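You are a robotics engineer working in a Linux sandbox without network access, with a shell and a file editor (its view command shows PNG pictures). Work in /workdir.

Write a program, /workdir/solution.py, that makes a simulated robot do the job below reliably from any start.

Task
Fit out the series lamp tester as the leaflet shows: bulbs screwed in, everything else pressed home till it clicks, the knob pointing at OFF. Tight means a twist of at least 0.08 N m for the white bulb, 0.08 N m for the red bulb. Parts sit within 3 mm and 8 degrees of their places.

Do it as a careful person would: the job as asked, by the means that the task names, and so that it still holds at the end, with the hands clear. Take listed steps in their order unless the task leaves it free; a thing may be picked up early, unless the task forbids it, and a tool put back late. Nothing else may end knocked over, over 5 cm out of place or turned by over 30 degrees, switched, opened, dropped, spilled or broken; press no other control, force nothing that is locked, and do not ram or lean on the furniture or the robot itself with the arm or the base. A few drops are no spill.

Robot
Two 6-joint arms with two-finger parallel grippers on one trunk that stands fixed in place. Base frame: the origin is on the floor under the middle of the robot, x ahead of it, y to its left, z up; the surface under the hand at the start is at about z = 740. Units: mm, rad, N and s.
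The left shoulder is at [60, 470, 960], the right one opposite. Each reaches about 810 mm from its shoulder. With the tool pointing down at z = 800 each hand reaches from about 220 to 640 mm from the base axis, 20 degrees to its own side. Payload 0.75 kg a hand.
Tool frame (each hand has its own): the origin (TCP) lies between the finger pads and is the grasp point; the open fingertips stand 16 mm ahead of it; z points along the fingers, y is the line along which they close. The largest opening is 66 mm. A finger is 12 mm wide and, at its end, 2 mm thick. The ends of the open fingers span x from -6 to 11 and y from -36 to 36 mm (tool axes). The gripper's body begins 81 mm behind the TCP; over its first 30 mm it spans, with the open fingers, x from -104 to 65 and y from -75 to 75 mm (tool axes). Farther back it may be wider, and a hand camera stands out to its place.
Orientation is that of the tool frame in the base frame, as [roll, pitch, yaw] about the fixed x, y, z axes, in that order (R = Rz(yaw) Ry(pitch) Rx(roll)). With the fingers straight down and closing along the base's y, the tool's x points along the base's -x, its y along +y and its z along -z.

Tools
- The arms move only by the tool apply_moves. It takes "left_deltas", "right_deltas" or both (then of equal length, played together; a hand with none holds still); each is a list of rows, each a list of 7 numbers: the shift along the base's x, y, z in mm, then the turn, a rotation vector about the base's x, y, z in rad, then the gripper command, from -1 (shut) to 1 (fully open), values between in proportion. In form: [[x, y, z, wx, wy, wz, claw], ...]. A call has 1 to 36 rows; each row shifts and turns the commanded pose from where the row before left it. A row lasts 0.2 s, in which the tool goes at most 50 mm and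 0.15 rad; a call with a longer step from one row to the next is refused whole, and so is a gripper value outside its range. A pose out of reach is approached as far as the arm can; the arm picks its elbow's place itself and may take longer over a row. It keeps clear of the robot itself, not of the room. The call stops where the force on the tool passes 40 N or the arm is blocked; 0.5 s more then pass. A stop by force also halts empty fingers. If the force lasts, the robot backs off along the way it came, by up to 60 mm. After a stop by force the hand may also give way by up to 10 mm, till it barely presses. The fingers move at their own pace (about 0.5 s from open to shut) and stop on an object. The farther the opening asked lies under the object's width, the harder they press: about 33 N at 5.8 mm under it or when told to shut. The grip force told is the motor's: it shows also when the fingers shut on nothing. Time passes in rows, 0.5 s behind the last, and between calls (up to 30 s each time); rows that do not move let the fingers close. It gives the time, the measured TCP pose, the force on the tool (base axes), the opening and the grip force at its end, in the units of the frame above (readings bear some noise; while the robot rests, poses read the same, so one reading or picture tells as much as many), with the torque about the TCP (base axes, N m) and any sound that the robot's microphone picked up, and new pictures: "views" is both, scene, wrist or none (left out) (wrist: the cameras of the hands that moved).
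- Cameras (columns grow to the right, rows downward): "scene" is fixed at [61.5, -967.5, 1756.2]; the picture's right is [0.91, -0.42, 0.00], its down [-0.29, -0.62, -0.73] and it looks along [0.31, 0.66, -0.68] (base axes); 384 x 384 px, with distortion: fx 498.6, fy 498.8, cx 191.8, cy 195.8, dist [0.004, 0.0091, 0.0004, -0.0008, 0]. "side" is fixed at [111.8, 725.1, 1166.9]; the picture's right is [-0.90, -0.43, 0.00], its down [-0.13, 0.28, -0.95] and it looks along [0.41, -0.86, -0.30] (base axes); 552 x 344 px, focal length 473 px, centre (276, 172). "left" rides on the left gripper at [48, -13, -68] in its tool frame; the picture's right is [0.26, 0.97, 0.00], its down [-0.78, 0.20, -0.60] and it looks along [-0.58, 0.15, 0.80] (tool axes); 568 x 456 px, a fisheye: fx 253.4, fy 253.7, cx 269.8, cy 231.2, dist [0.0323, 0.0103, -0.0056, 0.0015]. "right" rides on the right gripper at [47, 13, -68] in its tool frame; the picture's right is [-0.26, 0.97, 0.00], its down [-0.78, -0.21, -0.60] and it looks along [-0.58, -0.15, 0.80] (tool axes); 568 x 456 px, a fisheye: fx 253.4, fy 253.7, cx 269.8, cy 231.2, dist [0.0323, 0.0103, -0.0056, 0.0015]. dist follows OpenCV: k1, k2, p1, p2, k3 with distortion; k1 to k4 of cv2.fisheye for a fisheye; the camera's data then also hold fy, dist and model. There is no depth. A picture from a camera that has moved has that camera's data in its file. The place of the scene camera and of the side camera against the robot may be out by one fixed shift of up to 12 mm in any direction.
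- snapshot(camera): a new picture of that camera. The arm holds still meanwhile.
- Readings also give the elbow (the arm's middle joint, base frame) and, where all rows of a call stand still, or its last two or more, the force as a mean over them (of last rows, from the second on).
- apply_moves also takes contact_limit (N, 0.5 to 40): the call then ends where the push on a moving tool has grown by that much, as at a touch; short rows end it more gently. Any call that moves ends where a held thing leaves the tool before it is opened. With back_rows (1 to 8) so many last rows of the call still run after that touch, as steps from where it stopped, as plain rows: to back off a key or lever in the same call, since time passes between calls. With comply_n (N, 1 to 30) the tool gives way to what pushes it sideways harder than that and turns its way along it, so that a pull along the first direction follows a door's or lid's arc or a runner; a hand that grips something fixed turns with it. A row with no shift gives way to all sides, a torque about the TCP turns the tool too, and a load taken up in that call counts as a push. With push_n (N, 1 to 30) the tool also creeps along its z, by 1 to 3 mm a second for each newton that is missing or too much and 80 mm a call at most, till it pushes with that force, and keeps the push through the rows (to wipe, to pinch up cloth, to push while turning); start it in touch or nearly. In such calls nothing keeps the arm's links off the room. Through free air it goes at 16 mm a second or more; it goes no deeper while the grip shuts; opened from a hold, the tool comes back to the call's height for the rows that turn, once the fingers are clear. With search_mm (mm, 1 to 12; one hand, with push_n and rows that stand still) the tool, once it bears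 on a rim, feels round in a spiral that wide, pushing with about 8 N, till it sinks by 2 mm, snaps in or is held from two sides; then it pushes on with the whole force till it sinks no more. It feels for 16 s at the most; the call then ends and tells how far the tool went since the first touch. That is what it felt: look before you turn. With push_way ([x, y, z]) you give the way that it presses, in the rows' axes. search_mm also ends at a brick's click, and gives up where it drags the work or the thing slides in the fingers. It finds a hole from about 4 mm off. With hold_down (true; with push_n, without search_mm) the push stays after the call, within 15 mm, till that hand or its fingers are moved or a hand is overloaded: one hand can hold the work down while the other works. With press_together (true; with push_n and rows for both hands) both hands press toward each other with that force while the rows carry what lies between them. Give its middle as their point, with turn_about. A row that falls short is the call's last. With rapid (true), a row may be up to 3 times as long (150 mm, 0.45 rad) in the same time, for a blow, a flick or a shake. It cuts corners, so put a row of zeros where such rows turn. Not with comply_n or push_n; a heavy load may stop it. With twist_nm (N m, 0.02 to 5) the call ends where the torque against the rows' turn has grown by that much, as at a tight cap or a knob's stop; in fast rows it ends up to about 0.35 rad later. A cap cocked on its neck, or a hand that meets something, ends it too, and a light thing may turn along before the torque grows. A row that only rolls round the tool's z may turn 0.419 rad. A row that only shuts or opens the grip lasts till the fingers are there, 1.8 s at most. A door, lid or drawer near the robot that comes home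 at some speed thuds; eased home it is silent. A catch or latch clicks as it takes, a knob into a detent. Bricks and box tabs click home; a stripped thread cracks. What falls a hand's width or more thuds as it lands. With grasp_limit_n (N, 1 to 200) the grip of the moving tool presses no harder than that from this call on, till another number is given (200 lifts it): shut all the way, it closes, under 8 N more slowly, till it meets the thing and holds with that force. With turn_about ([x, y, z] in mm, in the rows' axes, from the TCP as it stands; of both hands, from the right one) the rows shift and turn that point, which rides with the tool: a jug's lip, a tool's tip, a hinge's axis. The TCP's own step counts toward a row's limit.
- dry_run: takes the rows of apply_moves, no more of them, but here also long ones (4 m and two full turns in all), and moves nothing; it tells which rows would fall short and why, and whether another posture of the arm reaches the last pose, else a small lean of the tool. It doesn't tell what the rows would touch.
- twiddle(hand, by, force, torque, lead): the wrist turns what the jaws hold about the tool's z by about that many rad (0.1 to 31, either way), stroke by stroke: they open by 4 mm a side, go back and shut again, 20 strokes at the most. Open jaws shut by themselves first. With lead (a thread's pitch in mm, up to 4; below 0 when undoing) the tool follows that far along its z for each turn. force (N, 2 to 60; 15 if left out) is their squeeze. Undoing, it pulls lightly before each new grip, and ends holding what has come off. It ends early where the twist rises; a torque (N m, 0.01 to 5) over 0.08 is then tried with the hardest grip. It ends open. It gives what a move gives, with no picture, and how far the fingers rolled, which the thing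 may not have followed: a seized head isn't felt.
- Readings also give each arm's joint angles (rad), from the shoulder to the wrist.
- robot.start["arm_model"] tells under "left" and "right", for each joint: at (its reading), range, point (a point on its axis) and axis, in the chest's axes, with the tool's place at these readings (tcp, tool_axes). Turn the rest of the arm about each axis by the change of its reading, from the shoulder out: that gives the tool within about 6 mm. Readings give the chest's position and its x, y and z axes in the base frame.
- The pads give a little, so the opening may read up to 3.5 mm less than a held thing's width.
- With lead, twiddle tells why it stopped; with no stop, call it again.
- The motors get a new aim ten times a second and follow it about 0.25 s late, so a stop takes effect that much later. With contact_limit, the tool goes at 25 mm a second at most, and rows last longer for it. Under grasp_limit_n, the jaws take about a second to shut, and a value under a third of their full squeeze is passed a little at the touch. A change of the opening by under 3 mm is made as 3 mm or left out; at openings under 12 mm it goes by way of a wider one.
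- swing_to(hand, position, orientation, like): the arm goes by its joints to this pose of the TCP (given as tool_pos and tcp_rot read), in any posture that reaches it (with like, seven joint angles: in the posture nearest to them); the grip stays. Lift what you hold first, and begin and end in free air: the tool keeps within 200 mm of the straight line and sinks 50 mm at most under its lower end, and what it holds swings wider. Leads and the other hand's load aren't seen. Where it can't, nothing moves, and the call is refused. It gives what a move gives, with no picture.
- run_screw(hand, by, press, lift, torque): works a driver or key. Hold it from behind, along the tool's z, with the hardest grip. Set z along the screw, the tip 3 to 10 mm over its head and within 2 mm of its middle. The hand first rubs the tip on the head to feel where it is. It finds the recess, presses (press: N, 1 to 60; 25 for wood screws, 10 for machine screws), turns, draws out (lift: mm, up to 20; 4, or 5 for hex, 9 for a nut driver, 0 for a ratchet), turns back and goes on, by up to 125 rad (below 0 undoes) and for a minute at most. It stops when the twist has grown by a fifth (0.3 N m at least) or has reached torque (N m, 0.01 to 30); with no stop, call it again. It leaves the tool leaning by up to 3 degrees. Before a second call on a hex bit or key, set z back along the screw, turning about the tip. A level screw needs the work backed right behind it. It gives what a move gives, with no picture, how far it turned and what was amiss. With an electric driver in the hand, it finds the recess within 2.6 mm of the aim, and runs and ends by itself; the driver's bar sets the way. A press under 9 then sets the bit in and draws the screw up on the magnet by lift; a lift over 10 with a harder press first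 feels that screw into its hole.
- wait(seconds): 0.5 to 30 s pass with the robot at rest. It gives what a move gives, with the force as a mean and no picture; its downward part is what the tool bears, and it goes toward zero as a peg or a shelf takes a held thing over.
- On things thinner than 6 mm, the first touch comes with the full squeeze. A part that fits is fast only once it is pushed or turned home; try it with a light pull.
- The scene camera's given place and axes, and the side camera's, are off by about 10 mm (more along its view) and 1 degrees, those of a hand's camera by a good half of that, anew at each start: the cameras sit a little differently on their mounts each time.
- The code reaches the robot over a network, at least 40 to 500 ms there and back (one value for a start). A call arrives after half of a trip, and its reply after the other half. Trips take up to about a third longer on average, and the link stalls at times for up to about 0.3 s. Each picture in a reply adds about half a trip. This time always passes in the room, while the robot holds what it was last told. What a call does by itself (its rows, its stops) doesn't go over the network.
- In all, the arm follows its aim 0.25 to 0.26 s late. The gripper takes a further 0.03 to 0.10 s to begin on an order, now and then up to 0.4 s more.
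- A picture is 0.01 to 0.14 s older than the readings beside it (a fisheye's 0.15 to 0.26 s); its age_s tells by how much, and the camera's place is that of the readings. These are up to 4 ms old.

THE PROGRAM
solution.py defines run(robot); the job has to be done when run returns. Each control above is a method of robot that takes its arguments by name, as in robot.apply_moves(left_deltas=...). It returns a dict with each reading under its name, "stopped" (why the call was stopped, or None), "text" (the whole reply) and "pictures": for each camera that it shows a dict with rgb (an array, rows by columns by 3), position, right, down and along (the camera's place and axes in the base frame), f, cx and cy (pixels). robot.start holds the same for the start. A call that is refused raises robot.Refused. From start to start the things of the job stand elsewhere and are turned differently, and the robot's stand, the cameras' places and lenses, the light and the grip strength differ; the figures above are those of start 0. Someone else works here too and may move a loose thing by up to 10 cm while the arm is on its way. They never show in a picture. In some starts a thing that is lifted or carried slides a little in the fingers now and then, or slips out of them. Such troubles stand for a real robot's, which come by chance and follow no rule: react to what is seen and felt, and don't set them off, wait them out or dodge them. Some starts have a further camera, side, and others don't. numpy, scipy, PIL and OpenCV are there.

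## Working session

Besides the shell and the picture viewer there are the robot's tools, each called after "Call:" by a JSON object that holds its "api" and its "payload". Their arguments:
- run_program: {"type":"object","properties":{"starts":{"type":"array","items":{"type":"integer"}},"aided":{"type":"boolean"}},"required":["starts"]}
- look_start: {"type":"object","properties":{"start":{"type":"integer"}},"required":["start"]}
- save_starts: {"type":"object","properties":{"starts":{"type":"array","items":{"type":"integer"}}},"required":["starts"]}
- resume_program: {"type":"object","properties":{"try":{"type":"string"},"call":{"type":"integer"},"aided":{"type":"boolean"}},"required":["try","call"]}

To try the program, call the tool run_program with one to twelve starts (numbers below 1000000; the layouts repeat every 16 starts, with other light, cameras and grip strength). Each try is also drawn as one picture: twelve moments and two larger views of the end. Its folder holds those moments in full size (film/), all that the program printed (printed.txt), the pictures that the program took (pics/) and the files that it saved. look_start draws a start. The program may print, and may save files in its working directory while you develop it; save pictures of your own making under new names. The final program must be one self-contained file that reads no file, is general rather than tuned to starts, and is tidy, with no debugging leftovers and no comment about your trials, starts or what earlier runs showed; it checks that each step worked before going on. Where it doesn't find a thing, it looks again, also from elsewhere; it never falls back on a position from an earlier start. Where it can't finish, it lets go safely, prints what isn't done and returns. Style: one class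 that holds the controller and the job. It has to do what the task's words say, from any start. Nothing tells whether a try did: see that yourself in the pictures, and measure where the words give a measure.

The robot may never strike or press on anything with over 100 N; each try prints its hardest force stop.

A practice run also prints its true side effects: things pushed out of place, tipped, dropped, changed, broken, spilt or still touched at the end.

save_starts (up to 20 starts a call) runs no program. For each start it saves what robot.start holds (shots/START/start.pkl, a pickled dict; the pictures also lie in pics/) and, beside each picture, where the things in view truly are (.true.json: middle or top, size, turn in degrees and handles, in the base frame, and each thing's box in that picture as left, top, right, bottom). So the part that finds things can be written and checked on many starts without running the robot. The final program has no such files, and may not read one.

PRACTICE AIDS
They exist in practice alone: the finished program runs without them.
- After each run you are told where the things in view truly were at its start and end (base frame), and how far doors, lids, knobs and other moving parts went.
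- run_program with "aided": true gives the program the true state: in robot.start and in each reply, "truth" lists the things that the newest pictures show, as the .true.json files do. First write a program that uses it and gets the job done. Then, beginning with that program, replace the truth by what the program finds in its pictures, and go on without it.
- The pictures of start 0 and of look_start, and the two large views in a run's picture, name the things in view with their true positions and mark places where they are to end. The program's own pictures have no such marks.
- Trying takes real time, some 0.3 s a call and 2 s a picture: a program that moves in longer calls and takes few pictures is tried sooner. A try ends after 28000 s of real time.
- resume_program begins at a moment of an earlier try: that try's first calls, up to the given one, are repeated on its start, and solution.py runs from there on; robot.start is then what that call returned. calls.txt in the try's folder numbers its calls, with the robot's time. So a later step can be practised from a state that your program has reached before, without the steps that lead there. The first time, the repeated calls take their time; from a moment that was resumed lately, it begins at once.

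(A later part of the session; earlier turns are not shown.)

Call:
{"api": "run_program", "payload": {"starts": [76,77,78,79,80,81,82,83]}}

```text
start 76: the program ran to its end; ended at 1883 s after 843 calls; force stops 0; side effects: none; picture: runs/036_start76/film.png
truly, at the start (base frame, mm): white bulb middle [585.0, 360.0, 786.0], turned -90.0 degrees; red bulb middle [520.0, 452.0, 769.0], turned -165.0 degrees; china fuse carrier middle [418.0, -236.0, 757.0], turned -90.0 degrees; china fuse carrier middle [579.0, -208.0, 760.0], turned -57.0 degrees; yellow test capacitor middle [360.0, 507.0, 752.0], turned -146.0 degrees; blue test capacitor middle [351.0, 422.0, 755.0], turned -176.0 degrees; green test capacitor middle [276.0, 402.0, 758.0], turned 146.0 degrees; black shorting link middle [524.0, -119.0, 755.0], turned 51.0 degrees; black shorting link middle [635.0, -232.0, 749.0], turned 18.0 degrees; black shorting link middle [389.0, -126.0, 755.0], turned 45.0 degrees; regulator knob middle [485.0, -170.0, 758.0], turned -90.0 degrees; orange neon lens middle [630.0, -178.0, 757.0], turned 110.0 degrees; series lamp tester middle [510.0, 135.0, 782.0], turned -90.0 degrees; tester job board middle [510.0, 135.0, 753.0], turned -90.0 degrees; blue work t-shirt middle [477.0, -362.0, 784.0], its own corners (two of the hem, then the upper outer ends) [[384.0, -370.0, 743.0], [487.0, -344.0, 742.0], [396.0, -487.0, 752.0], [409.0, -303.0, 741.0]], the middle of its top edge [586.0, -393.0, 744.0], 12% lying open
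truly, at the end (base frame, mm): white bulb middle [560.0, 251.0, 831.0], turned -90.0 degrees; red bulb middle [561.0, 176.0, 831.0], turned -37.0 degrees; china fuse carrier middle [561.0, 21.0, 810.0], turned 91.0 degrees; china fuse carrier middle [560.0, 91.0, 810.0], turned 91.0 degrees; yellow test capacitor middle [463.0, 260.0, 815.0], turned 90.0 degrees; blue test capacitor middle [464.0, 210.0, 815.0], turned 103.0 degrees; green test capacitor middle [465.0, 155.0, 816.0], turned 120.0 degrees; black shorting link middle [498.0, 90.0, 810.0], turned 90.0 degrees; black shorting link middle [428.0, 89.0, 810.0], turned 90.0 degrees; black shorting link middle [463.0, 90.0, 810.0], turned 91.0 degrees; regulator knob middle [456.0, 17.0, 802.0], turned -89.0 degrees; orange neon lens middle [513.0, 132.0, 801.0], turned -77.0 degrees; blue work t-shirt middle [477.0, -362.0, 784.0], its own corners (two of the hem, then the upper outer ends) [[384.0, -370.0, 743.0], [487.0, -344.0, 742.0], [397.0, -488.0, 752.0], [409.0, -303.0, 741.0]], the middle of its top edge [586.0, -393.0, 744.0], 12% lying open; dark running coil middle [465.0, -570.0, 774.0], turned 0.0 degrees
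The tester is fitted out.

start 77: the program ran to its end; ended at 1587 s after 721 calls; force stops 0; side effects: none; picture: runs/036_start77/film.png
truly, at the start (base frame, mm): white bulb middle [585.0, 310.0, 786.0], turned -90.0 degrees; red bulb middle [614.0, 361.0, 768.0], turned -107.0 degrees; china fuse carrier middle [647.0, -158.0, 758.0], turned 0.0 degrees; china fuse carrier middle [395.0, -176.0, 760.0], turned 177.0 degrees; yellow test capacitor middle [316.0, 215.0, 752.0], turned 22.0 degrees; blue test capacitor middle [430.0, 337.0, 764.0], turned -109.0 degrees; green test capacitor middle [401.0, 412.0, 766.0], turned -30.0 degrees; black shorting link middle [559.0, -177.0, 755.0], turned 3.0 degrees; black shorting link middle [535.0, -252.0, 755.0], turned 157.0 degrees; black shorting link middle [485.0, -176.0, 755.0], turned -100.0 degrees; regulator knob middle [477.0, -266.0, 758.0], turned 100.0 degrees; orange neon lens middle [427.0, -247.0, 757.0], turned -97.0 degrees; series lamp tester middle [510.0, 85.0, 782.0], turned -90.0 degrees; tester job board middle [510.0, 85.0, 753.0], turned -90.0 degrees; blue work t-shirt middle [477.0, -412.0, 784.0], its own corners (two of the hem, then the upper outer ends) [[384.0, -420.0, 743.0], [487.0, -394.0, 742.0], [396.0, -537.0, 752.0], [409.0, -353.0, 741.0]], the middle of its top edge [586.0, -443.0, 744.0], 12% lying open
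truly, at the end (base frame, mm): white bulb middle [562.0, 200.0, 831.0], turned -131.0 degrees; red bulb middle [562.0, 125.0, 831.0], turned 129.0 degrees; china fuse carrier middle [560.0, -30.0, 811.0], turned 90.0 degrees; china fuse carrier middle [561.0, 40.0, 810.0], turned 90.0 degrees; yellow test capacitor middle [465.0, 210.0, 815.0], turned 168.0 degrees; blue test capacitor middle [465.0, 160.0, 815.0], turned -179.0 degrees; green test capacitor middle [465.0, 105.0, 815.0], turned 92.0 degrees; black shorting link middle [498.0, 40.0, 810.0], turned 90.0 degrees; black shorting link middle [428.0, 40.0, 810.0], turned 90.0 degrees; black shorting link middle [463.0, 40.0, 810.0], turned 90.0 degrees; regulator knob middle [455.0, -33.0, 802.0], turned -91.0 degrees; orange neon lens middle [514.0, 82.0, 801.0], turned -58.0 degrees; blue work t-shirt middle [477.0, -412.0, 784.0], its own corners (two of the hem, then the upper outer ends) [[384.0, -420.0, 743.0], [487.0, -394.0, 742.0], [396.0, -537.0, 752.0], [409.0, -353.0, 741.0]], the middle of its top edge [586.0, -443.0, 744.0], 12% lying open
The tester is fitted out.

start 78: the program ran to its end; ended at 1685 s after 752 calls; force stops 0; side effects: none; picture: runs/036_start78/film.png
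truly, at the start (base frame, mm): white bulb middle [567.0, 397.0, 768.0], turned 59.0 degrees; red bulb middle [533.0, 468.0, 768.0], turned 82.0 degrees; china fuse carrier middle [435.0, -87.0, 763.0], turned -180.0 degrees; china fuse carrier middle [633.0, -241.0, 757.0], turned -90.0 degrees; yellow test capacitor middle [323.0, 277.0, 752.0], turned -150.0 degrees; blue test capacitor middle [354.0, 407.0, 755.0], turned 93.0 degrees; green test capacitor middle [404.0, 383.0, 767.0], turned 144.0 degrees; black shorting link middle [522.0, -142.0, 755.0], turned 86.0 degrees; black shorting link middle [438.0, -179.0, 755.0], turned 52.0 degrees; black shorting link middle [376.0, -145.0, 750.0], turned -85.0 degrees; regulator knob middle [500.0, -213.0, 758.0], turned -141.0 degrees; orange neon lens middle [388.0, -201.0, 757.0], turned -34.0 degrees; series lamp tester middle [510.0, 135.0, 782.0], turned -90.0 degrees; tester job board middle [510.0, 135.0, 753.0], turned -90.0 degrees; blue work t-shirt middle [477.0, -362.0, 784.0], its own corners (two of the hem, then the upper outer ends) [[383.0, -370.0, 743.0], [487.0, -344.0, 742.0], [396.0, -487.0, 752.0], [409.0, -303.0, 741.0]], the middle of its top edge [586.0, -394.0, 744.0], 12% lying open; tester leaflet middle [757.0, 144.0, 873.0], turned -91.0 degrees
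truly, at the end (base frame, mm): white bulb middle [554.0, 254.0, 831.0], turned 84.0 degrees; red bulb middle [556.0, 179.0, 831.0], turned 179.0 degrees; china fuse carrier middle [557.0, 94.0, 810.0], turned -88.0 degrees; china fuse carrier middle [559.0, 24.0, 811.0], turned -88.0 degrees; yellow test capacitor middle [457.0, 261.0, 815.0], turned 173.0 degrees; blue test capacitor middle [458.0, 211.0, 815.0], turned 32.0 degrees; green test capacitor middle [460.0, 156.0, 815.0], turned 72.0 degrees; black shorting link middle [495.0, 92.0, 810.0], turned 92.0 degrees; black shorting link middle [460.0, 91.0, 810.0], turned 92.0 degrees; black shorting link middle [425.0, 90.0, 810.0], turned 92.0 degrees; regulator knob middle [454.0, 18.0, 802.0], turned -90.0 degrees; orange neon lens middle [510.0, 135.0, 801.0], turned 91.0 degrees; blue work t-shirt middle [477.0, -362.0, 784.0], its own corners (two of the hem, then the upper outer ends) [[383.0, -370.0, 743.0], [487.0, -344.0, 742.0], [396.0, -487.0, 752.0], [409.0, -303.0, 741.0]], the middle of its top edge [586.0, -394.0, 744.0], 12% lying open; dark running coil middle [465.0, -570.0, 774.0], turned 0.0 degrees
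The tester is fitted out.

start 79: the program ran to its end; ended at 1735 s after 815 calls; force stops 0; side effects: none; picture: runs/036_start79/film.png
truly, at the start (base frame, mm): white bulb middle [585.0, 160.0, 786.0], turned -90.0 degrees; red bulb middle [545.0, 221.0, 768.0], turned -31.0 degrees; china fuse carrier middle [666.0, -296.0, 757.0], turned 17.0 degrees; china fuse carrier middle [527.0, -414.0, 760.0], turned -83.0 degrees; yellow test capacitor middle [316.0, 135.0, 752.0], turned 148.0 degrees; blue test capacitor middle [367.0, 142.0, 760.0], turned 130.0 degrees; green test capacitor middle [332.0, 242.0, 757.0], turned -120.0 degrees; black shorting link middle [457.0, -431.0, 754.0], turned -75.0 degrees; black shorting link middle [363.0, -301.0, 750.0], turned 40.0 degrees; black shorting link middle [509.0, -328.0, 755.0], turned 116.0 degrees; regulator knob middle [416.0, -349.0, 758.0], turned 12.0 degrees; orange neon lens middle [585.0, -330.0, 757.0], turned -23.0 degrees; series lamp tester middle [510.0, -65.0, 782.0], turned -90.0 degrees; tester job board middle [510.0, -65.0, 753.0], turned -90.0 degrees
truly, at the end (base frame, mm): white bulb middle [559.0, 51.0, 831.0], turned -179.0 degrees; red bulb middle [560.0, -24.0, 831.0], turned 133.0 degrees; china fuse carrier middle [560.0, -179.0, 810.0], turned 91.0 degrees; china fuse carrier middle [559.0, -109.0, 810.0], turned -89.0 degrees; yellow test capacitor middle [462.0, 60.0, 815.0], turned 114.0 degrees; blue test capacitor middle [462.0, 10.0, 815.0], turned 76.0 degrees; green test capacitor middle [463.0, -45.0, 815.0], turned 92.0 degrees; black shorting link middle [462.0, -110.0, 810.0], turned 93.0 degrees; black shorting link middle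 [497.0, -110.0, 810.0], turned 90.0 degrees; black shorting link middle [427.0, -110.0, 810.0], turned 91.0 degrees; regulator knob middle [454.0, -183.0, 802.0], turned -90.0 degrees; orange neon lens middle [512.0, -68.0, 801.0], turned -18.0 degrees; blue work t-shirt middle [477.0, -561.0, 781.0], its own corners (two of the hem, then the upper outer ends) [[383.0, -570.0, 742.0], [487.0, -544.0, 742.0], [396.0, -687.0, 752.0], [409.0, -503.0, 741.0]], the middle of its top edge [586.0, -594.0, 744.0], 12% lying open
The tester is fitted out.

start 80: the program ran to its end; ended at 1730 s after 779 calls; force stops 0; side effects: none; picture: runs/036_start80/film.png
truly, at the start (base frame, mm): white bulb middle [590.0, 219.0, 769.0], turned 25.0 degrees; red bulb middle [674.0, 241.0, 768.0], turned 176.0 degrees; china fuse carrier middle [670.0, -437.0, 757.0], turned -90.0 degrees; china fuse carrier middle [630.0, -365.0, 768.0], turned -90.0 degrees; yellow test capacitor middle [476.0, 186.0, 762.0], turned -76.0 degrees; blue test capacitor middle [415.0, 66.0, 760.0], turned 128.0 degrees; green test capacitor middle [389.0, 131.0, 757.0], turned 4.0 degrees; black shorting link middle [625.0, -310.0, 768.0], turned 12.0 degrees; black shorting link middle [444.0, -431.0, 753.0], turned -1.0 degrees; black shorting link middle [598.0, -407.0, 755.0], turned 175.0 degrees; regulator knob middle [501.0, -359.0, 758.0], turned -144.0 degrees; orange neon lens middle [526.0, -438.0, 748.0], turned 96.0 degrees; blue work t-shirt middle [527.0, -562.0, 784.0], its own corners (two of the hem, then the upper outer ends) [[434.0, -570.0, 743.0], [537.0, -544.0, 742.0], [446.0, -687.0, 752.0], [459.0, -503.0, 741.0]], the middle of its top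 edge [636.0, -593.0, 744.0], 12% lying open; series lamp tester middle [560.0, -65.0, 782.0], turned -90.0 degrees; tester job board middle [560.0, -65.0, 753.0], turned -90.0 degrees
truly, at the end (base frame, mm): white bulb middle [608.0, 51.0, 831.0], turned 134.0 degrees; red bulb middle [609.0, -24.0, 831.0], turned -142.0 degrees; china fuse carrier middle [609.0, -179.0, 811.0], turned -89.0 degrees; china fuse carrier middle [609.0, -109.0, 810.0], turned -89.0 degrees; yellow test capacitor middle [511.0, 59.0, 815.0], turned 88.0 degrees; blue test capacitor middle [512.0, 9.0, 815.0], turned 101.0 degrees; green test capacitor middle [513.0, -46.0, 815.0], turned 115.0 degrees; black shorting link middle [546.0, -110.0, 810.0], turned 91.0 degrees; black shorting link middle [476.0, -111.0, 810.0], turned 91.0 degrees; black shorting link middle [511.0, -111.0, 810.0], turned 91.0 degrees; regulator knob middle [504.0, -184.0, 802.0], turned -91.0 degrees; orange neon lens middle [562.0, -68.0, 801.0], turned -169.0 degrees; blue work t-shirt middle [528.0, -559.0, 778.0], its own corners (two of the hem, then the upper outer ends) [[434.0, -570.0, 742.0], [537.0, -544.0, 742.0], [448.0, -689.0, 752.0], [459.0, -503.0, 741.0]], the middle of its top edge [636.0, -593.0, 744.0], 12% lying open
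The tester is fitted out.

start 81: the program ran to its end; ended at 1611 s after 703 calls; force stops 0; side effects: none; picture: runs/036_start81/film.png
truly, at the start (base frame, mm): white bulb middle [721.0, 347.0, 760.0], turned -145.0 degrees; red bulb middle [729.0, 464.0, 760.0], turned 144.0 degrees; china fuse carrier middle [588.0, -275.0, 760.0], turned -105.0 degrees; china fuse carrier middle [575.0, -181.0, 760.0], turned 70.0 degrees; yellow test capacitor middle [362.0, 228.0, 752.0], turned 73.0 degrees; blue test capacitor middle [328.0, 353.0, 755.0], turned -57.0 degrees; green test capacitor middle [509.0, 438.0, 766.0], turned 57.0 degrees; black shorting link middle [469.0, -187.0, 755.0], turned -25.0 degrees; black shorting link middle [517.0, -240.0, 755.0], turned -160.0 degrees; black shorting link middle [653.0, -157.0, 746.0], turned 16.0 degrees; regulator knob middle [422.0, -264.0, 758.0], turned -64.0 degrees; orange neon lens middle [420.0, -220.0, 757.0], turned -90.0 degrees; series lamp tester middle [510.0, 85.0, 782.0], turned -90.0 degrees; tester job board middle [510.0, 85.0, 753.0], turned -90.0 degrees; blue work t-shirt middle [477.0, -412.0, 784.0], its own corners (two of the hem, then the upper outer ends) [[383.0, -420.0, 743.0], [487.0, -394.0, 742.0], [396.0, -537.0, 752.0], [409.0, -353.0, 741.0]], the middle of its top edge [586.0, -444.0, 744.0], 12% lying open
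truly, at the end (base frame, mm): white bulb middle [562.0, 201.0, 831.0], turned 144.0 degrees; red bulb middle [562.0, 126.0, 831.0], turned 21.0 degrees; china fuse carrier middle [560.0, 41.0, 810.0], turned -90.0 degrees; china fuse carrier middle [561.0, -29.0, 810.0], turned -90.0 degrees; yellow test capacitor middle [464.0, 211.0, 815.0], turned 71.0 degrees; blue test capacitor middle [465.0, 161.0, 815.0], turned 169.0 degrees; green test capacitor middle [465.0, 106.0, 815.0], turned -14.0 degrees; black shorting link middle [463.0, 41.0, 810.0], turned 90.0 degrees; black shorting link middle [498.0, 41.0, 810.0], turned 91.0 degrees; black shorting link middle [428.0, 41.0, 810.0], turned 90.0 degrees; regulator knob middle [456.0, -32.0, 802.0], turned -89.0 degrees; orange neon lens middle [514.0, 83.0, 801.0], turned -31.0 degrees; blue work t-shirt middle [477.0, -412.0, 784.0], its own corners (two of the hem, then the upper outer ends) [[383.0, -420.0, 743.0], [487.0, -394.0, 742.0], [396.0, -537.0, 752.0], [409.0, -353.0, 741.0]], the middle of its top edge [586.0, -444.0, 744.0], 12% lying open
The tester is fitted out.

start 82: the program ran to its end; ended at 1719 s after 763 calls; force stops 0; side effects: none; picture: runs/036_start82/film.png
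truly, at the start (base frame, mm): white bulb middle [681.0, 154.0, 759.0], turned -28.0 degrees; red bulb middle [613.0, 267.0, 768.0], turned -144.0 degrees; china fuse carrier middle [651.0, -351.0, 757.0], turned 0.0 degrees; china fuse carrier middle [542.0, -368.0, 763.0], turned -175.0 degrees; yellow test capacitor middle [328.0, 87.0, 752.0], turned 55.0 degrees; blue test capacitor middle [507.0, 160.0, 764.0], turned -59.0 degrees; green test capacitor middle [290.0, 262.0, 758.0], turned 6.0 degrees; black shorting link middle [606.0, -429.0, 754.0], turned 1.0 degrees; black shorting link middle [358.0, -419.0, 746.0], turned 105.0 degrees; black shorting link middle [370.0, -354.0, 751.0], turned 46.0 degrees; regulator knob middle [440.0, -437.0, 754.0], turned -90.0 degrees; orange neon lens middle [526.0, -454.0, 748.0], turned -150.0 degrees; series lamp tester middle [510.0, -65.0, 782.0], turned -90.0 degrees; tester job board middle [510.0, -65.0, 753.0], turned -90.0 degrees
truly, at the end (base frame, mm): white bulb middle [558.0, 52.0, 831.0], turned -66.0 degrees; red bulb middle [559.0, -23.0, 831.0], turned 122.0 degrees; china fuse carrier middle [560.0, -178.0, 811.0], turned -89.0 degrees; china fuse carrier middle [559.0, -108.0, 810.0], turned -89.0 degrees; yellow test capacitor middle [461.0, 60.0, 815.0], turned 82.0 degrees; blue test capacitor middle [462.0, 10.0, 815.0], turned 41.0 degrees; green test capacitor middle [463.0, -45.0, 815.0], turned 153.0 degrees; black shorting link middle [427.0, -110.0, 810.0], turned 90.0 degrees; black shorting link middle [462.0, -110.0, 810.0], turned 91.0 degrees; black shorting link middle [497.0, -109.0, 810.0], turned 91.0 degrees; regulator knob middle [455.0, -183.0, 802.0], turned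 -89.0 degrees; orange neon lens middle [512.0, -67.0, 801.0], turned 77.0 degrees; blue work t-shirt middle [478.0, -562.0, 782.0], its own corners (two of the hem, then the upper outer ends) [[384.0, -570.0, 743.0], [487.0, -544.0, 742.0], [397.0, -688.0, 752.0], [409.0, -503.0, 741.0]], the middle of its top edge [586.0, -593.0, 744.0], 12% lying open
The tester is fitted out.

start 83: the program ran to its end; ended at 1985 s after 821 calls; force stops 0; side effects: none; picture: runs/036_start83/film.png
truly, at the start (base frame, mm): white bulb middle [585.0, 310.0, 786.0], turned -90.0 degrees; red bulb middle [676.0, 488.0, 760.0], turned -93.0 degrees; china fuse carrier middle [664.0, -146.0, 757.0], turned 18.0 degrees; china fuse carrier middle [516.0, -213.0, 760.0], turned 127.0 degrees; yellow test capacitor middle [324.0, 317.0, 752.0], turned -119.0 degrees; blue test capacitor middle [319.0, 233.0, 755.0], turned -86.0 degrees; green test capacitor middle [535.0, 416.0, 767.0], turned 28.0 degrees; black shorting link middle [581.0, -246.0, 755.0], turned 87.0 degrees; black shorting link middle [651.0, -207.0, 751.0], turned 11.0 degrees; black shorting link middle [387.0, -171.0, 755.0], turned -2.0 degrees; regulator knob middle [407.0, -287.0, 754.0], turned 97.0 degrees; orange neon lens middle [518.0, -312.0, 750.0], turned 116.0 degrees; series lamp tester middle [510.0, 85.0, 782.0], turned -90.0 degrees; tester job board middle [510.0, 85.0, 753.0], turned -90.0 degrees
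truly, at the end (base frame, mm): white bulb middle [549.0, 206.0, 831.0], turned -90.0 degrees; red bulb middle [553.0, 131.0, 831.0], turned -180.0 degrees; china fuse carrier middle [559.0, -24.0, 810.0], turned 93.0 degrees; china fuse carrier middle [555.0, 46.0, 810.0], turned 93.0 degrees; yellow test capacitor middle [452.0, 211.0, 815.0], turned 32.0 degrees; blue test capacitor middle [454.0, 161.0, 815.0], turned 44.0 degrees; green test capacitor middle [457.0, 106.0, 815.0], turned 33.0 degrees; black shorting link middle [458.0, 41.0, 810.0], turned 93.0 degrees; black shorting link middle [423.0, 40.0, 810.0], turned 93.0 degrees; black shorting link middle [493.0, 43.0, 810.0], turned 93.0 degrees; regulator knob middle [454.0, -32.0, 802.0], turned -87.0 degrees; orange neon lens middle [507.0, 86.0, 801.0], turned 127.0 degrees; blue work t-shirt middle [477.0, -412.0, 784.0], its own corners (two of the hem, then the upper outer ends) [[384.0, -420.0, 743.0], [487.0, -394.0, 742.0], [396.0, -537.0, 752.0], [409.0, -353.0, 741.0]], the middle of its top edge [586.0, -443.0, 744.0], 12% lying open
The tester is fitted out.
```

View /workdir/runs/036_start82/film.png

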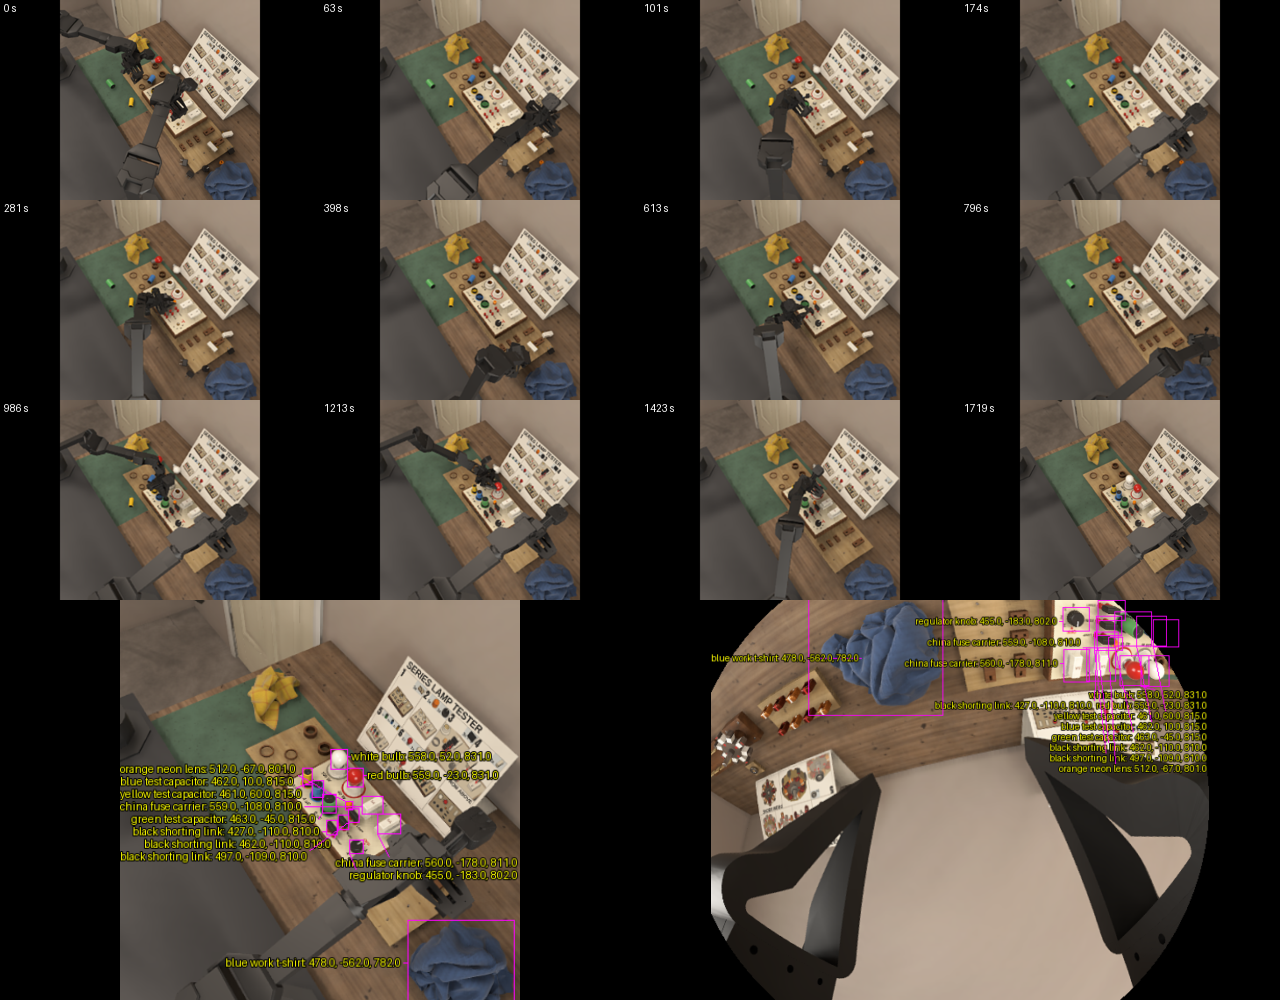

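```bash
cd /workdir; cp solution.py final_036.py; ls runs/036_start82 runs/036_start82/film; tail -5 runs/036_start82/calls.txt; cat runs/036_start82/printed.txt | head; grep -c . runs/036_start82/calls.txt; awk '{$1="";$2="";$3=""; print}' runs/036_start*/calls.txt | cut -c1-100 | sed -E 's/[0-9]+/N/g' | sort | uniq -c | sort -rn | head -20
```

```text
runs/036_start82:
calls.txt
film
film.png
pics
printed.txt
solution.py

runs/036_start82/film:
00_0s.png
01_63s.png
02_101s.png
03_174s.png
04_281s.png
05_398s.png
06_613s.png
07_796s.png
08_986s.png
09_1213s.png
10_1423s.png
11_1719s.png
759 1709.6 s apply_moves
760 1709.9 s snapshot
761 1712.9 s apply_moves
762 1713.2 s snapshot
763 1719.3 s apply_moves
The tester is fitted out.
763
   4602    apply_moves
   1595    snapshot
```

Call:
{"api": "run_program", "payload": {"starts": [84,85,86,87,88,89,90,91]}}

```text
start 84: the program ran to its end; ended at 1756 s after 751 calls; force stops 0; side effects: none; picture: runs/037_start84/film.png
truly, at the start (base frame, mm): white bulb middle [595.0, 302.0, 768.0], turned 135.0 degrees; red bulb middle [590.0, 368.0, 768.0], turned 165.0 degrees; china fuse carrier middle [680.0, -227.0, 760.0], turned 4.0 degrees; china fuse carrier middle [711.0, -288.0, 752.0], turned 16.0 degrees; yellow test capacitor middle [367.0, 241.0, 753.0], turned 18.0 degrees; blue test capacitor middle [492.0, 297.0, 764.0], turned -100.0 degrees; green test capacitor middle [417.0, 385.0, 762.0], turned 130.0 degrees; black shorting link middle [641.0, -272.0, 768.0], turned 65.0 degrees; black shorting link middle [487.0, -344.0, 751.0], turned -98.0 degrees; black shorting link middle [433.0, -268.0, 755.0], turned 141.0 degrees; regulator knob middle [547.0, -315.0, 758.0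], turned -109.0 degrees; orange neon lens middle [475.0, -296.0, 757.0], turned -102.0 degrees; series lamp tester middle [560.0, 35.0, 782.0], turned -90.0 degrees; tester job board middle [560.0, 35.0, 753.0], turned -90.0 degrees
truly, at the end (base frame, mm): white bulb middle [611.0, 151.0, 831.0], turned 95.0 degrees; red bulb middle [611.0, 76.0, 831.0], turned 93.0 degrees; china fuse carrier middle [611.0, -9.0, 810.0], turned 90.0 degrees; china fuse carrier middle [611.0, -79.0, 810.0], turned -90.0 degrees; yellow test capacitor middle [514.0, 160.0, 815.0], turned 7.0 degrees; blue test capacitor middle [514.0, 110.0, 815.0], turned -156.0 degrees; green test capacitor middle [515.0, 55.0, 815.0], turned 117.0 degrees; black shorting link middle [548.0, -10.0, 810.0], turned 90.0 degrees; black shorting link middle [478.0, -10.0, 810.0], turned 92.0 degrees; black shorting link middle [513.0, -10.0, 810.0], turned 91.0 degrees; regulator knob middle [506.0, -83.0, 802.0], turned -89.0 degrees; orange neon lens middle [564.0, 32.0, 801.0], turned -58.0 degrees; blue work t-shirt middle [527.0, -462.0, 784.0], its own corners (two of the hem, then the upper outer ends) [[433.0, -470.0, 743.0], [537.0, -444.0, 742.0], [446.0, -587.0, 752.0], [459.0, -403.0, 741.0]], the middle of its top edge [636.0, -494.0, 744.0], 12% lying open
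The tester is fitted out.

start 85: the program ran to its end; ended at 1618 s after 780 calls; force stops 0; side effects: none; picture: runs/037_start85/film.png
truly, at the start (base frame, mm): white bulb middle [585.0, 160.0, 786.0], turned -90.0 degrees; red bulb middle [546.0, 232.0, 769.0], turned 93.0 degrees; china fuse carrier middle [602.0, -425.0, 760.0], turned -110.0 degrees; china fuse carrier middle [395.0, -399.0, 760.0], turned -170.0 degrees; yellow test capacitor middle [344.0, 167.0, 752.0], turned 47.0 degrees; blue test capacitor middle [272.0, 294.0, 755.0], turned -178.0 degrees; green test capacitor middle [344.0, 105.0, 757.0], turned -35.0 degrees; black shorting link middle [561.0, -325.0, 755.0], turned -106.0 degrees; black shorting link middle [377.0, -338.0, 753.0], turned -10.0 degrees; black shorting link middle [472.0, -347.0, 755.0], turned 0.0 degrees; regulator knob middle [450.0, -436.0, 754.0], turned 148.0 degrees; orange neon lens middle [446.0, -379.0, 757.0], turned 147.0 degrees; series lamp tester middle [510.0, -65.0, 782.0], turned -90.0 degrees; tester job board middle [510.0, -65.0, 753.0], turned -90.0 degrees; blue work t-shirt middle [477.0, -562.0, 784.0], its own corners (two of the hem, then the upper outer ends) [[383.0, -570.0, 743.0], [487.0, -544.0, 742.0], [396.0, -687.0, 752.0], [409.0, -503.0, 741.0]], the middle of its top edge [586.0, -594.0, 744.0], 12% lying open
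truly, at the end (base frame, mm): white bulb middle [558.0, 53.0, 831.0], turned -171.0 degrees; red bulb middle [559.0, -22.0, 831.0], turned 76.0 degrees; china fuse carrier middle [559.0, -107.0, 810.0], turned -89.0 degrees; china fuse carrier middle [560.0, -177.0, 810.0], turned -89.0 degrees; yellow test capacitor middle [460.0, 60.0, 815.0], turned 62.0 degrees; blue test capacitor middle [461.0, 11.0, 815.0], turned 83.0 degrees; green test capacitor middle [462.0, -44.0, 815.0], turned 100.0 degrees; black shorting link middle [427.0, -110.0, 810.0], turned 91.0 degrees; black shorting link middle [462.0, -109.0, 810.0], turned 90.0 degrees; black shorting link middle [497.0, -109.0, 810.0], turned 91.0 degrees; regulator knob middle [455.0, -182.0, 802.0], turned -88.0 degrees; orange neon lens middle [512.0, -66.0, 801.0], turned 49.0 degrees; blue work t-shirt middle [477.0, -562.0, 784.0], its own corners (two of the hem, then the upper outer ends) [[383.0, -570.0, 743.0], [487.0, -544.0, 742.0], [396.0, -687.0, 752.0], [409.0, -503.0, 741.0]], the middle of its top edge [586.0, -594.0, 744.0], 12% lying open
The tester is fitted out.

start 86: the program ran to its end; ended at 1805 s after 853 calls; force stops 0; side effects: none; picture: runs/037_start86/film.png
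truly, at the start (base frame, mm): white bulb middle [631.0, 248.0, 769.0], turned -173.0 degrees; red bulb middle [688.0, 331.0, 765.0], turned 14.0 degrees; china fuse carrier middle [705.0, -246.0, 752.0], turned 12.0 degrees; china fuse carrier middle [596.0, -351.0, 760.0], turned -124.0 degrees; yellow test capacitor middle [361.0, 129.0, 752.0], turned 46.0 degrees; blue test capacitor middle [384.0, 223.0, 755.0], turned -147.0 degrees; green test capacitor middle [426.0, 374.0, 757.0], turned -15.0 degrees; black shorting link middle [527.0, -274.0, 755.0], turned -124.0 degrees; black shorting link middle [715.0, -341.0, 746.0], turned -104.0 degrees; black shorting link middle [460.0, -368.0, 755.0], turned 113.0 degrees; regulator knob middle [571.0, -279.0, 758.0], turned 86.0 degrees; orange neon lens middle [460.0, -287.0, 757.0], turned 6.0 degrees; series lamp tester middle [560.0, -15.0, 782.0], turned -90.0 degrees; tester job board middle [560.0, -15.0, 753.0], turned -90.0 degrees
truly, at the end (base frame, mm): white bulb middle [610.0, 101.0, 831.0], turned 101.0 degrees; red bulb middle [611.0, 26.0, 831.0], turned 146.0 degrees; china fuse carrier middle [611.0, -129.0, 810.0], turned -89.0 degrees; china fuse carrier middle [610.0, -59.0, 810.0], turned -89.0 degrees; yellow test capacitor middle [513.0, 110.0, 815.0], turned 84.0 degrees; blue test capacitor middle [514.0, 60.0, 815.0], turned 17.0 degrees; green test capacitor middle [514.0, 5.0, 815.0], turned 104.0 degrees; black shorting link middle [513.0, -60.0, 810.0], turned 92.0 degrees; black shorting link middle [478.0, -60.0, 810.0], turned 91.0 degrees; black shorting link middle [548.0, -60.0, 810.0], turned 90.0 degrees; regulator knob middle [506.0, -133.0, 802.0], turned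 -89.0 degrees; orange neon lens middle [563.0, -17.0, 801.0], turned -147.0 degrees; blue work t-shirt middle [527.0, -512.0, 784.0], its own corners (two of the hem, then the upper outer ends) [[433.0, -520.0, 743.0], [537.0, -494.0, 742.0], [446.0, -637.0, 752.0], [459.0, -453.0, 741.0]], the middle of its top edge [636.0, -544.0, 744.0], 12% lying open
The tester is fitted out.

start 87: the program ran to its end; ended at 1933 s after 918 calls; force stops 0; side effects: none; picture: runs/037_start87/film.png
truly, at the start (base frame, mm): white bulb middle [635.0, 210.0, 786.0], turned -90.0 degrees; red bulb middle [601.0, 313.0, 769.0], turned -100.0 degrees; china fuse carrier middle [617.0, -362.0, 760.0], turned -119.0 degrees; china fuse carrier middle [671.0, -271.0, 760.0], turned 6.0 degrees; yellow test capacitor middle [487.0, 420.0, 753.0], turned 42.0 degrees; blue test capacitor middle [406.0, 137.0, 755.0], turned -165.0 degrees; green test capacitor middle [541.0, 203.0, 766.0], turned -129.0 degrees; black shorting link middle [527.0, -280.0, 755.0], turned 121.0 degrees; black shorting link middle [426.0, -312.0, 750.0], turned -87.0 degrees; black shorting link middle [443.0, -365.0, 755.0], turned 9.0 degrees; regulator knob middle [501.0, -318.0, 758.0], turned -172.0 degrees; orange neon lens middle [696.0, -360.0, 748.0], turned -43.0 degrees; series lamp tester middle [560.0, -15.0, 782.0], turned -90.0 degrees; tester job board middle [560.0, -15.0, 753.0], turned -90.0 degrees
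truly, at the end (base frame, mm): white bulb middle [607.0, 104.0, 831.0], turned -164.0 degrees; red bulb middle [609.0, 29.0, 831.0], turned 52.0 degrees; china fuse carrier middle [610.0, -126.0, 810.0], turned -89.0 degrees; china fuse carrier middle [609.0, -56.0, 810.0], turned 91.0 degrees; yellow test capacitor middle [510.0, 112.0, 815.0], turned 85.0 degrees; blue test capacitor middle [511.0, 62.0, 815.0], turned 179.0 degrees; green test capacitor middle [512.0, 7.0, 815.0], turned -165.0 degrees; black shorting link middle [511.0, -58.0, 810.0], turned 91.0 degrees; black shorting link middle [546.0, -57.0, 810.0], turned 91.0 degrees; black shorting link middle [476.0, -59.0, 810.0], turned 92.0 degrees; regulator knob middle [505.0, -131.0, 802.0], turned -86.0 degrees; orange neon lens middle [562.0, -15.0, 801.0], turned 5.0 degrees; blue work t-shirt middle [527.0, -512.0, 784.0], its own corners (two of the hem, then the upper outer ends) [[433.0, -520.0, 743.0], [537.0, -494.0, 742.0], [446.0, -637.0, 752.0], [459.0, -453.0, 741.0]], the middle of its top edge [636.0, -544.0, 744.0], 12% lying open
The tester is fitted out.

start 88: the program ran to its end; ended at 1748 s after 810 calls; force stops 0; side effects: none; picture: runs/037_start88/film.png
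truly, at the start (base frame, mm): white bulb middle [609.0, 260.0, 769.0], turned -27.0 degrees; red bulb middle [699.0, 239.0, 762.0], turned -65.0 degrees; china fuse carrier middle [573.0, -261.0, 760.0], turned 162.0 degrees; china fuse carrier middle [493.0, -286.0, 760.0], turned -102.0 degrees; yellow test capacitor middle [445.0, 232.0, 761.0], turned 68.0 degrees; blue test capacitor middle [387.0, 202.0, 755.0], turned -178.0 degrees; green test capacitor middle [383.0, 128.0, 757.0], turned 108.0 degrees; black shorting link middle [512.0, -361.0, 755.0], turned 0.0 degrees; black shorting link middle [711.0, -321.0, 746.0], turned -84.0 degrees; black shorting link middle [681.0, -380.0, 755.0], turned 22.0 degrees; regulator knob middle [425.0, -339.0, 755.0], turned -71.0 degrees; orange neon lens middle [436.0, -268.0, 757.0], turned 91.0 degrees; series lamp tester middle [560.0, -15.0, 782.0], turned -90.0 degrees; tester job board middle [560.0, -15.0, 753.0], turned -90.0 degrees
truly, at the end (base frame, mm): white bulb middle [610.0, 101.0, 831.0], turned 104.0 degrees; red bulb middle [610.0, 26.0, 831.0], turned -82.0 degrees; china fuse carrier middle [611.0, -129.0, 810.0], turned -89.0 degrees; china fuse carrier middle [610.0, -59.0, 810.0], turned 91.0 degrees; yellow test capacitor middle [513.0, 110.0, 815.0], turned 69.0 degrees; blue test capacitor middle [513.0, 60.0, 815.0], turned 85.0 degrees; green test capacitor middle [514.0, 5.0, 815.0], turned 146.0 degrees; black shorting link middle [547.0, -59.0, 810.0], turned 91.0 degrees; black shorting link middle [512.0, -60.0, 810.0], turned 90.0 degrees; black shorting link middle [477.0, -60.0, 810.0], turned 90.0 degrees; regulator knob middle [505.0, -133.0, 802.0], turned -89.0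 degrees; orange neon lens middle [563.0, -17.0, 801.0], turned 44.0 degrees; blue work t-shirt middle [527.0, -512.0, 783.0], its own corners (two of the hem, then the upper outer ends) [[433.0, -520.0, 743.0], [537.0, -494.0, 742.0], [446.0, -637.0, 752.0], [459.0, -453.0, 741.0]], the middle of its top edge [636.0, -544.0, 744.0], 12% lying open
The tester is fitted out.

start 89: the program ran to its end; ended at 1575 s after 808 calls; force stops 0; side effects: none; picture: runs/037_start89/film.png
truly, at the start (base frame, mm): white bulb middle [723.0, 283.0, 760.0], turned 70.0 degrees; red bulb middle [635.0, 290.0, 786.0], turned -90.0 degrees; china fuse carrier middle [598.0, -278.0, 760.0], turned -88.0 degrees; china fuse carrier middle [683.0, -308.0, 760.0], turned -1.0 degrees; yellow test capacitor middle [357.0, 329.0, 753.0], turned 20.0 degrees; blue test capacitor middle [291.0, 206.0, 755.0], turned 23.0 degrees; green test capacitor middle [341.0, 59.0, 758.0], turned 36.0 degrees; black shorting link middle [431.0, -261.0, 755.0], turned 109.0 degrees; black shorting link middle [490.0, -309.0, 755.0], turned 38.0 degrees; black shorting link middle [466.0, -392.0, 751.0], turned 107.0 degrees; regulator knob middle [527.0, -366.0, 758.0], turned -59.0 degrees; orange neon lens middle [625.0, -362.0, 757.0], turned 64.0 degrees; series lamp tester middle [560.0, -15.0, 782.0], turned -90.0 degrees; tester job board middle [560.0, -15.0, 753.0], turned -90.0 degrees; blue work t-shirt middle [527.0, -512.0, 784.0], its own corners (two of the hem, then the upper outer ends) [[434.0, -520.0, 743.0], [537.0, -494.0, 742.0], [446.0, -637.0, 752.0], [459.0, -453.0, 741.0]], the middle of its top edge [636.0, -543.0, 744.0], 12% lying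 open
truly, at the end (base frame, mm): white bulb middle [608.0, 103.0, 831.0], turned -164.0 degrees; red bulb middle [609.0, 28.0, 831.0], turned -64.0 degrees; china fuse carrier middle [609.0, -57.0, 811.0], turned -89.0 degrees; china fuse carrier middle [611.0, -127.0, 810.0], turned 91.0 degrees; yellow test capacitor middle [511.0, 111.0, 815.0], turned -2.0 degrees; blue test capacitor middle [512.0, 62.0, 815.0], turned -54.0 degrees; green test capacitor middle [513.0, 6.0, 815.0], turned 103.0 degrees; black shorting link middle [547.0, -58.0, 810.0], turned 91.0 degrees; black shorting link middle [512.0, -59.0, 810.0], turned 91.0 degrees; black shorting link middle [477.0, -59.0, 810.0], turned 92.0 degrees; regulator knob middle [505.0, -132.0, 802.0], turned -90.0 degrees; orange neon lens middle [562.0, -16.0, 801.0], turned 117.0 degrees; blue work t-shirt middle [526.0, -509.0, 779.0], its own corners (two of the hem, then the upper outer ends) [[434.0, -520.0, 742.0], [538.0, -493.0, 742.0], [447.0, -638.0, 752.0], [459.0, -453.0, 741.0]], the middle of its top edge [636.0, -543.0, 744.0], 12% lying open
The tester is fitted out.

start 90: the program ran to its end; ended at 1499 s after 766 calls; force stops 0; side effects: none; picture: runs/037_start90/film.png
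truly, at the start (base frame, mm): white bulb middle [690.0, 140.0, 760.0], turned 120.0 degrees; red bulb middle [585.0, 240.0, 786.0], turned -90.0 degrees; china fuse carrier middle [461.0, -428.0, 760.0], turned -90.0 degrees; china fuse carrier middle [578.0, -434.0, 758.0], turned -90.0 degrees; yellow test capacitor middle [468.0, 174.0, 761.0], turned 24.0 degrees; blue test capacitor middle [359.0, 127.0, 755.0], turned 71.0 degrees; green test capacitor middle [337.0, 241.0, 757.0], turned -54.0 degrees; black shorting link middle [362.0, -337.0, 746.0], turned 162.0 degrees; black shorting link middle [514.0, -291.0, 770.0], turned 98.0 degrees; black shorting link middle [410.0, -290.0, 770.0], turned -90.0 degrees; regulator knob middle [485.0, -370.0, 758.0], turned -90.0 degrees; orange neon lens middle [540.0, -346.0, 757.0], turned -142.0 degrees; series lamp tester middle [510.0, -65.0, 782.0], turned -90.0 degrees; blue work t-shirt middle [477.0, -562.0, 784.0], its own corners (two of the hem, then the upper outer ends) [[383.0, -570.0, 743.0], [487.0, -544.0, 742.0], [396.0, -687.0, 752.0], [409.0, -503.0, 741.0]], the middle of its top edge [586.0, -594.0, 744.0], 12% lying open; tester job board middle [510.0, -65.0, 753.0], turned -90.0 degrees; tester leaflet middle [766.0, -96.0, 873.0], turned -88.0 degrees
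truly, at the end (base frame, mm): white bulb middle [560.0, 51.0, 831.0], turned 27.0 degrees; red bulb middle [561.0, -24.0, 831.0], turned -178.0 degrees; china fuse carrier middle [561.0, -179.0, 810.0], turned -90.0 degrees; china fuse carrier middle [560.0, -109.0, 811.0], turned -90.0 degrees; yellow test capacitor middle [463.0, 60.0, 815.0], turned 72.0 degrees; blue test capacitor middle [464.0, 10.0, 815.0], turned 157.0 degrees; green test capacitor middle [464.0, -45.0, 815.0], turned 142.0 degrees; black shorting link middle [428.0, -110.0, 810.0], turned 91.0 degrees; black shorting link middle [463.0, -110.0, 810.0], turned 90.0 degrees; black shorting link middle [498.0, -109.0, 810.0], turned -90.0 degrees; regulator knob middle [455.0, -183.0, 802.0], turned -89.0 degrees; orange neon lens middle [513.0, -67.0, 801.0], turned 56.0 degrees; blue work t-shirt middle [477.0, -562.0, 784.0], its own corners (two of the hem, then the upper outer ends) [[383.0, -570.0, 743.0], [487.0, -544.0, 742.0], [396.0, -687.0, 752.0], [409.0, -503.0, 741.0]], the middle of its top edge [586.0, -594.0, 744.0], 12% lying open
The tester is fitted out.

start 91: the program ran to its end; ended at 1439 s after 682 calls; force stops 17, the hardest at 52 N; side effects: none; picture: runs/037_start91/film.png
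truly, at the start (base frame, mm): white bulb middle [574.0, 332.0, 768.0], turned 177.0 degrees; red bulb middle [749.0, 302.0, 760.0], turned 106.0 degrees; china fuse carrier middle [630.0, -140.0, 768.0], turned -90.0 degrees; china fuse carrier middle [473.0, -165.0, 774.0], turned 115.0 degrees; yellow test capacitor middle [368.0, 448.0, 753.0], turned -36.0 degrees; blue test capacitor middle [486.0, 330.0, 764.0], turned -107.0 degrees; green test capacitor middle [324.0, 482.0, 758.0], turned -10.0 degrees; black shorting link middle [453.0, -257.0, 755.0], turned 7.0 degrees; black shorting link middle [655.0, -246.0, 755.0], turned 87.0 degrees; black shorting link middle [445.0, -182.0, 755.0], turned 24.0 degrees; regulator knob middle [583.0, -248.0, 758.0], turned -40.0 degrees; orange neon lens middle [638.0, -286.0, 748.0], turned 165.0 degrees; series lamp tester middle [560.0, 85.0, 782.0], turned -90.0 degrees; tester job board middle [560.0, 85.0, 753.0], turned -90.0 degrees; blue work t-shirt middle [527.0, -412.0, 784.0], its own corners (two of the hem, then the upper outer ends) [[433.0, -420.0, 743.0], [537.0, -394.0, 742.0], [446.0, -537.0, 752.0], [459.0, -353.0, 741.0]], the middle of its top edge [636.0, -444.0, 744.0], 12% lying open
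truly, at the end (base frame, mm): white bulb middle [575.0, 333.0, 768.0], turned 176.0 degrees; red bulb middle [753.0, 243.0, 760.0], turned -100.0 degrees; china fuse carrier middle [612.0, -29.0, 810.0], turned -90.0 degrees; china fuse carrier middle [612.0, 41.0, 810.0], turned 90.0 degrees; yellow test capacitor middle [516.0, 211.0, 815.0], turned 47.0 degrees; blue test capacitor middle [516.0, 161.0, 815.0], turned 64.0 degrees; green test capacitor middle [516.0, 106.0, 815.0], turned 150.0 degrees; black shorting link middle [549.0, 41.0, 810.0], turned 90.0 degrees; black shorting link middle [479.0, 41.0, 810.0], turned 90.0 degrees; black shorting link middle [514.0, 41.0, 810.0], turned 91.0 degrees; regulator knob middle [507.0, -32.0, 802.0], turned -90.0 degrees; orange neon lens middle [565.0, 83.0, 801.0], turned 80.0 degrees; blue work t-shirt middle [527.0, -412.0, 784.0], its own corners (two of the hem, then the upper outer ends) [[433.0, -420.0, 743.0], [537.0, -394.0, 742.0], [446.0, -537.0, 752.0], [459.0, -353.0, 741.0]], the middle of its top edge [636.0, -444.0, 744.0], 12% lying open
Stopped: the red bulb could not be fitted: it slipped out of the fingers, there is no way to take it.
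Not done: red bulb, white bulb
```

View /workdir/runs/037_start91/film.png

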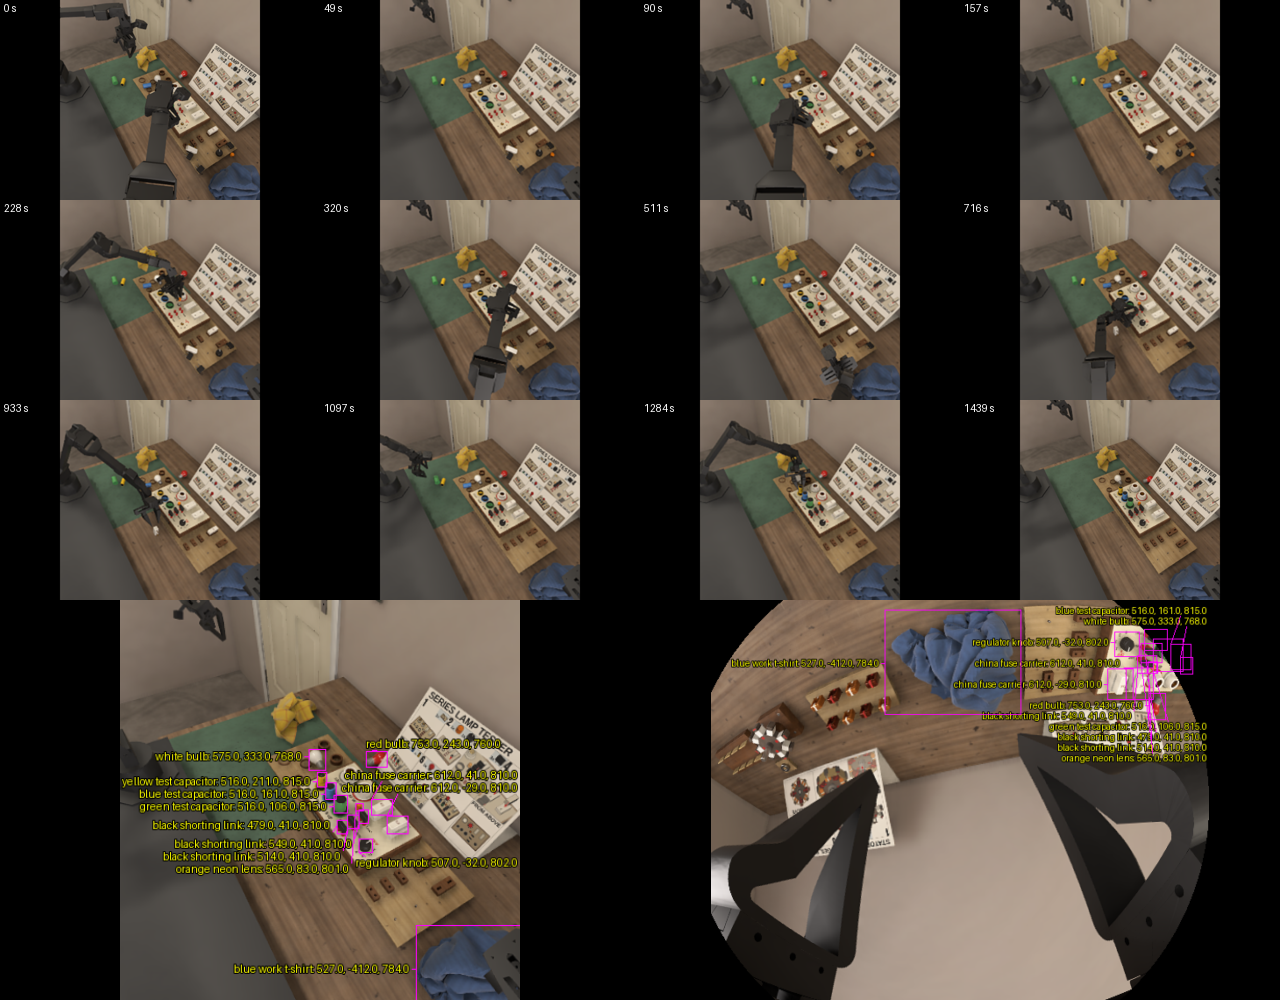

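```bash
cd /workdir; grep -v -E "(apply_moves|snapshot)$" runs/037_start91/calls.txt | head -30; ls runs/037_start91/pics | wc -l; ls runs/037_start91/pics | tail -5; cat runs/037_start91/printed.txt
```

```text
406
733_left.png
735_left.json
735_left.png
738_left.json
738_left.png
Stopped: the red bulb could not be fitted: it slipped out of the fingers, there is no way to take it.
Not done: red bulb, white bulb
```

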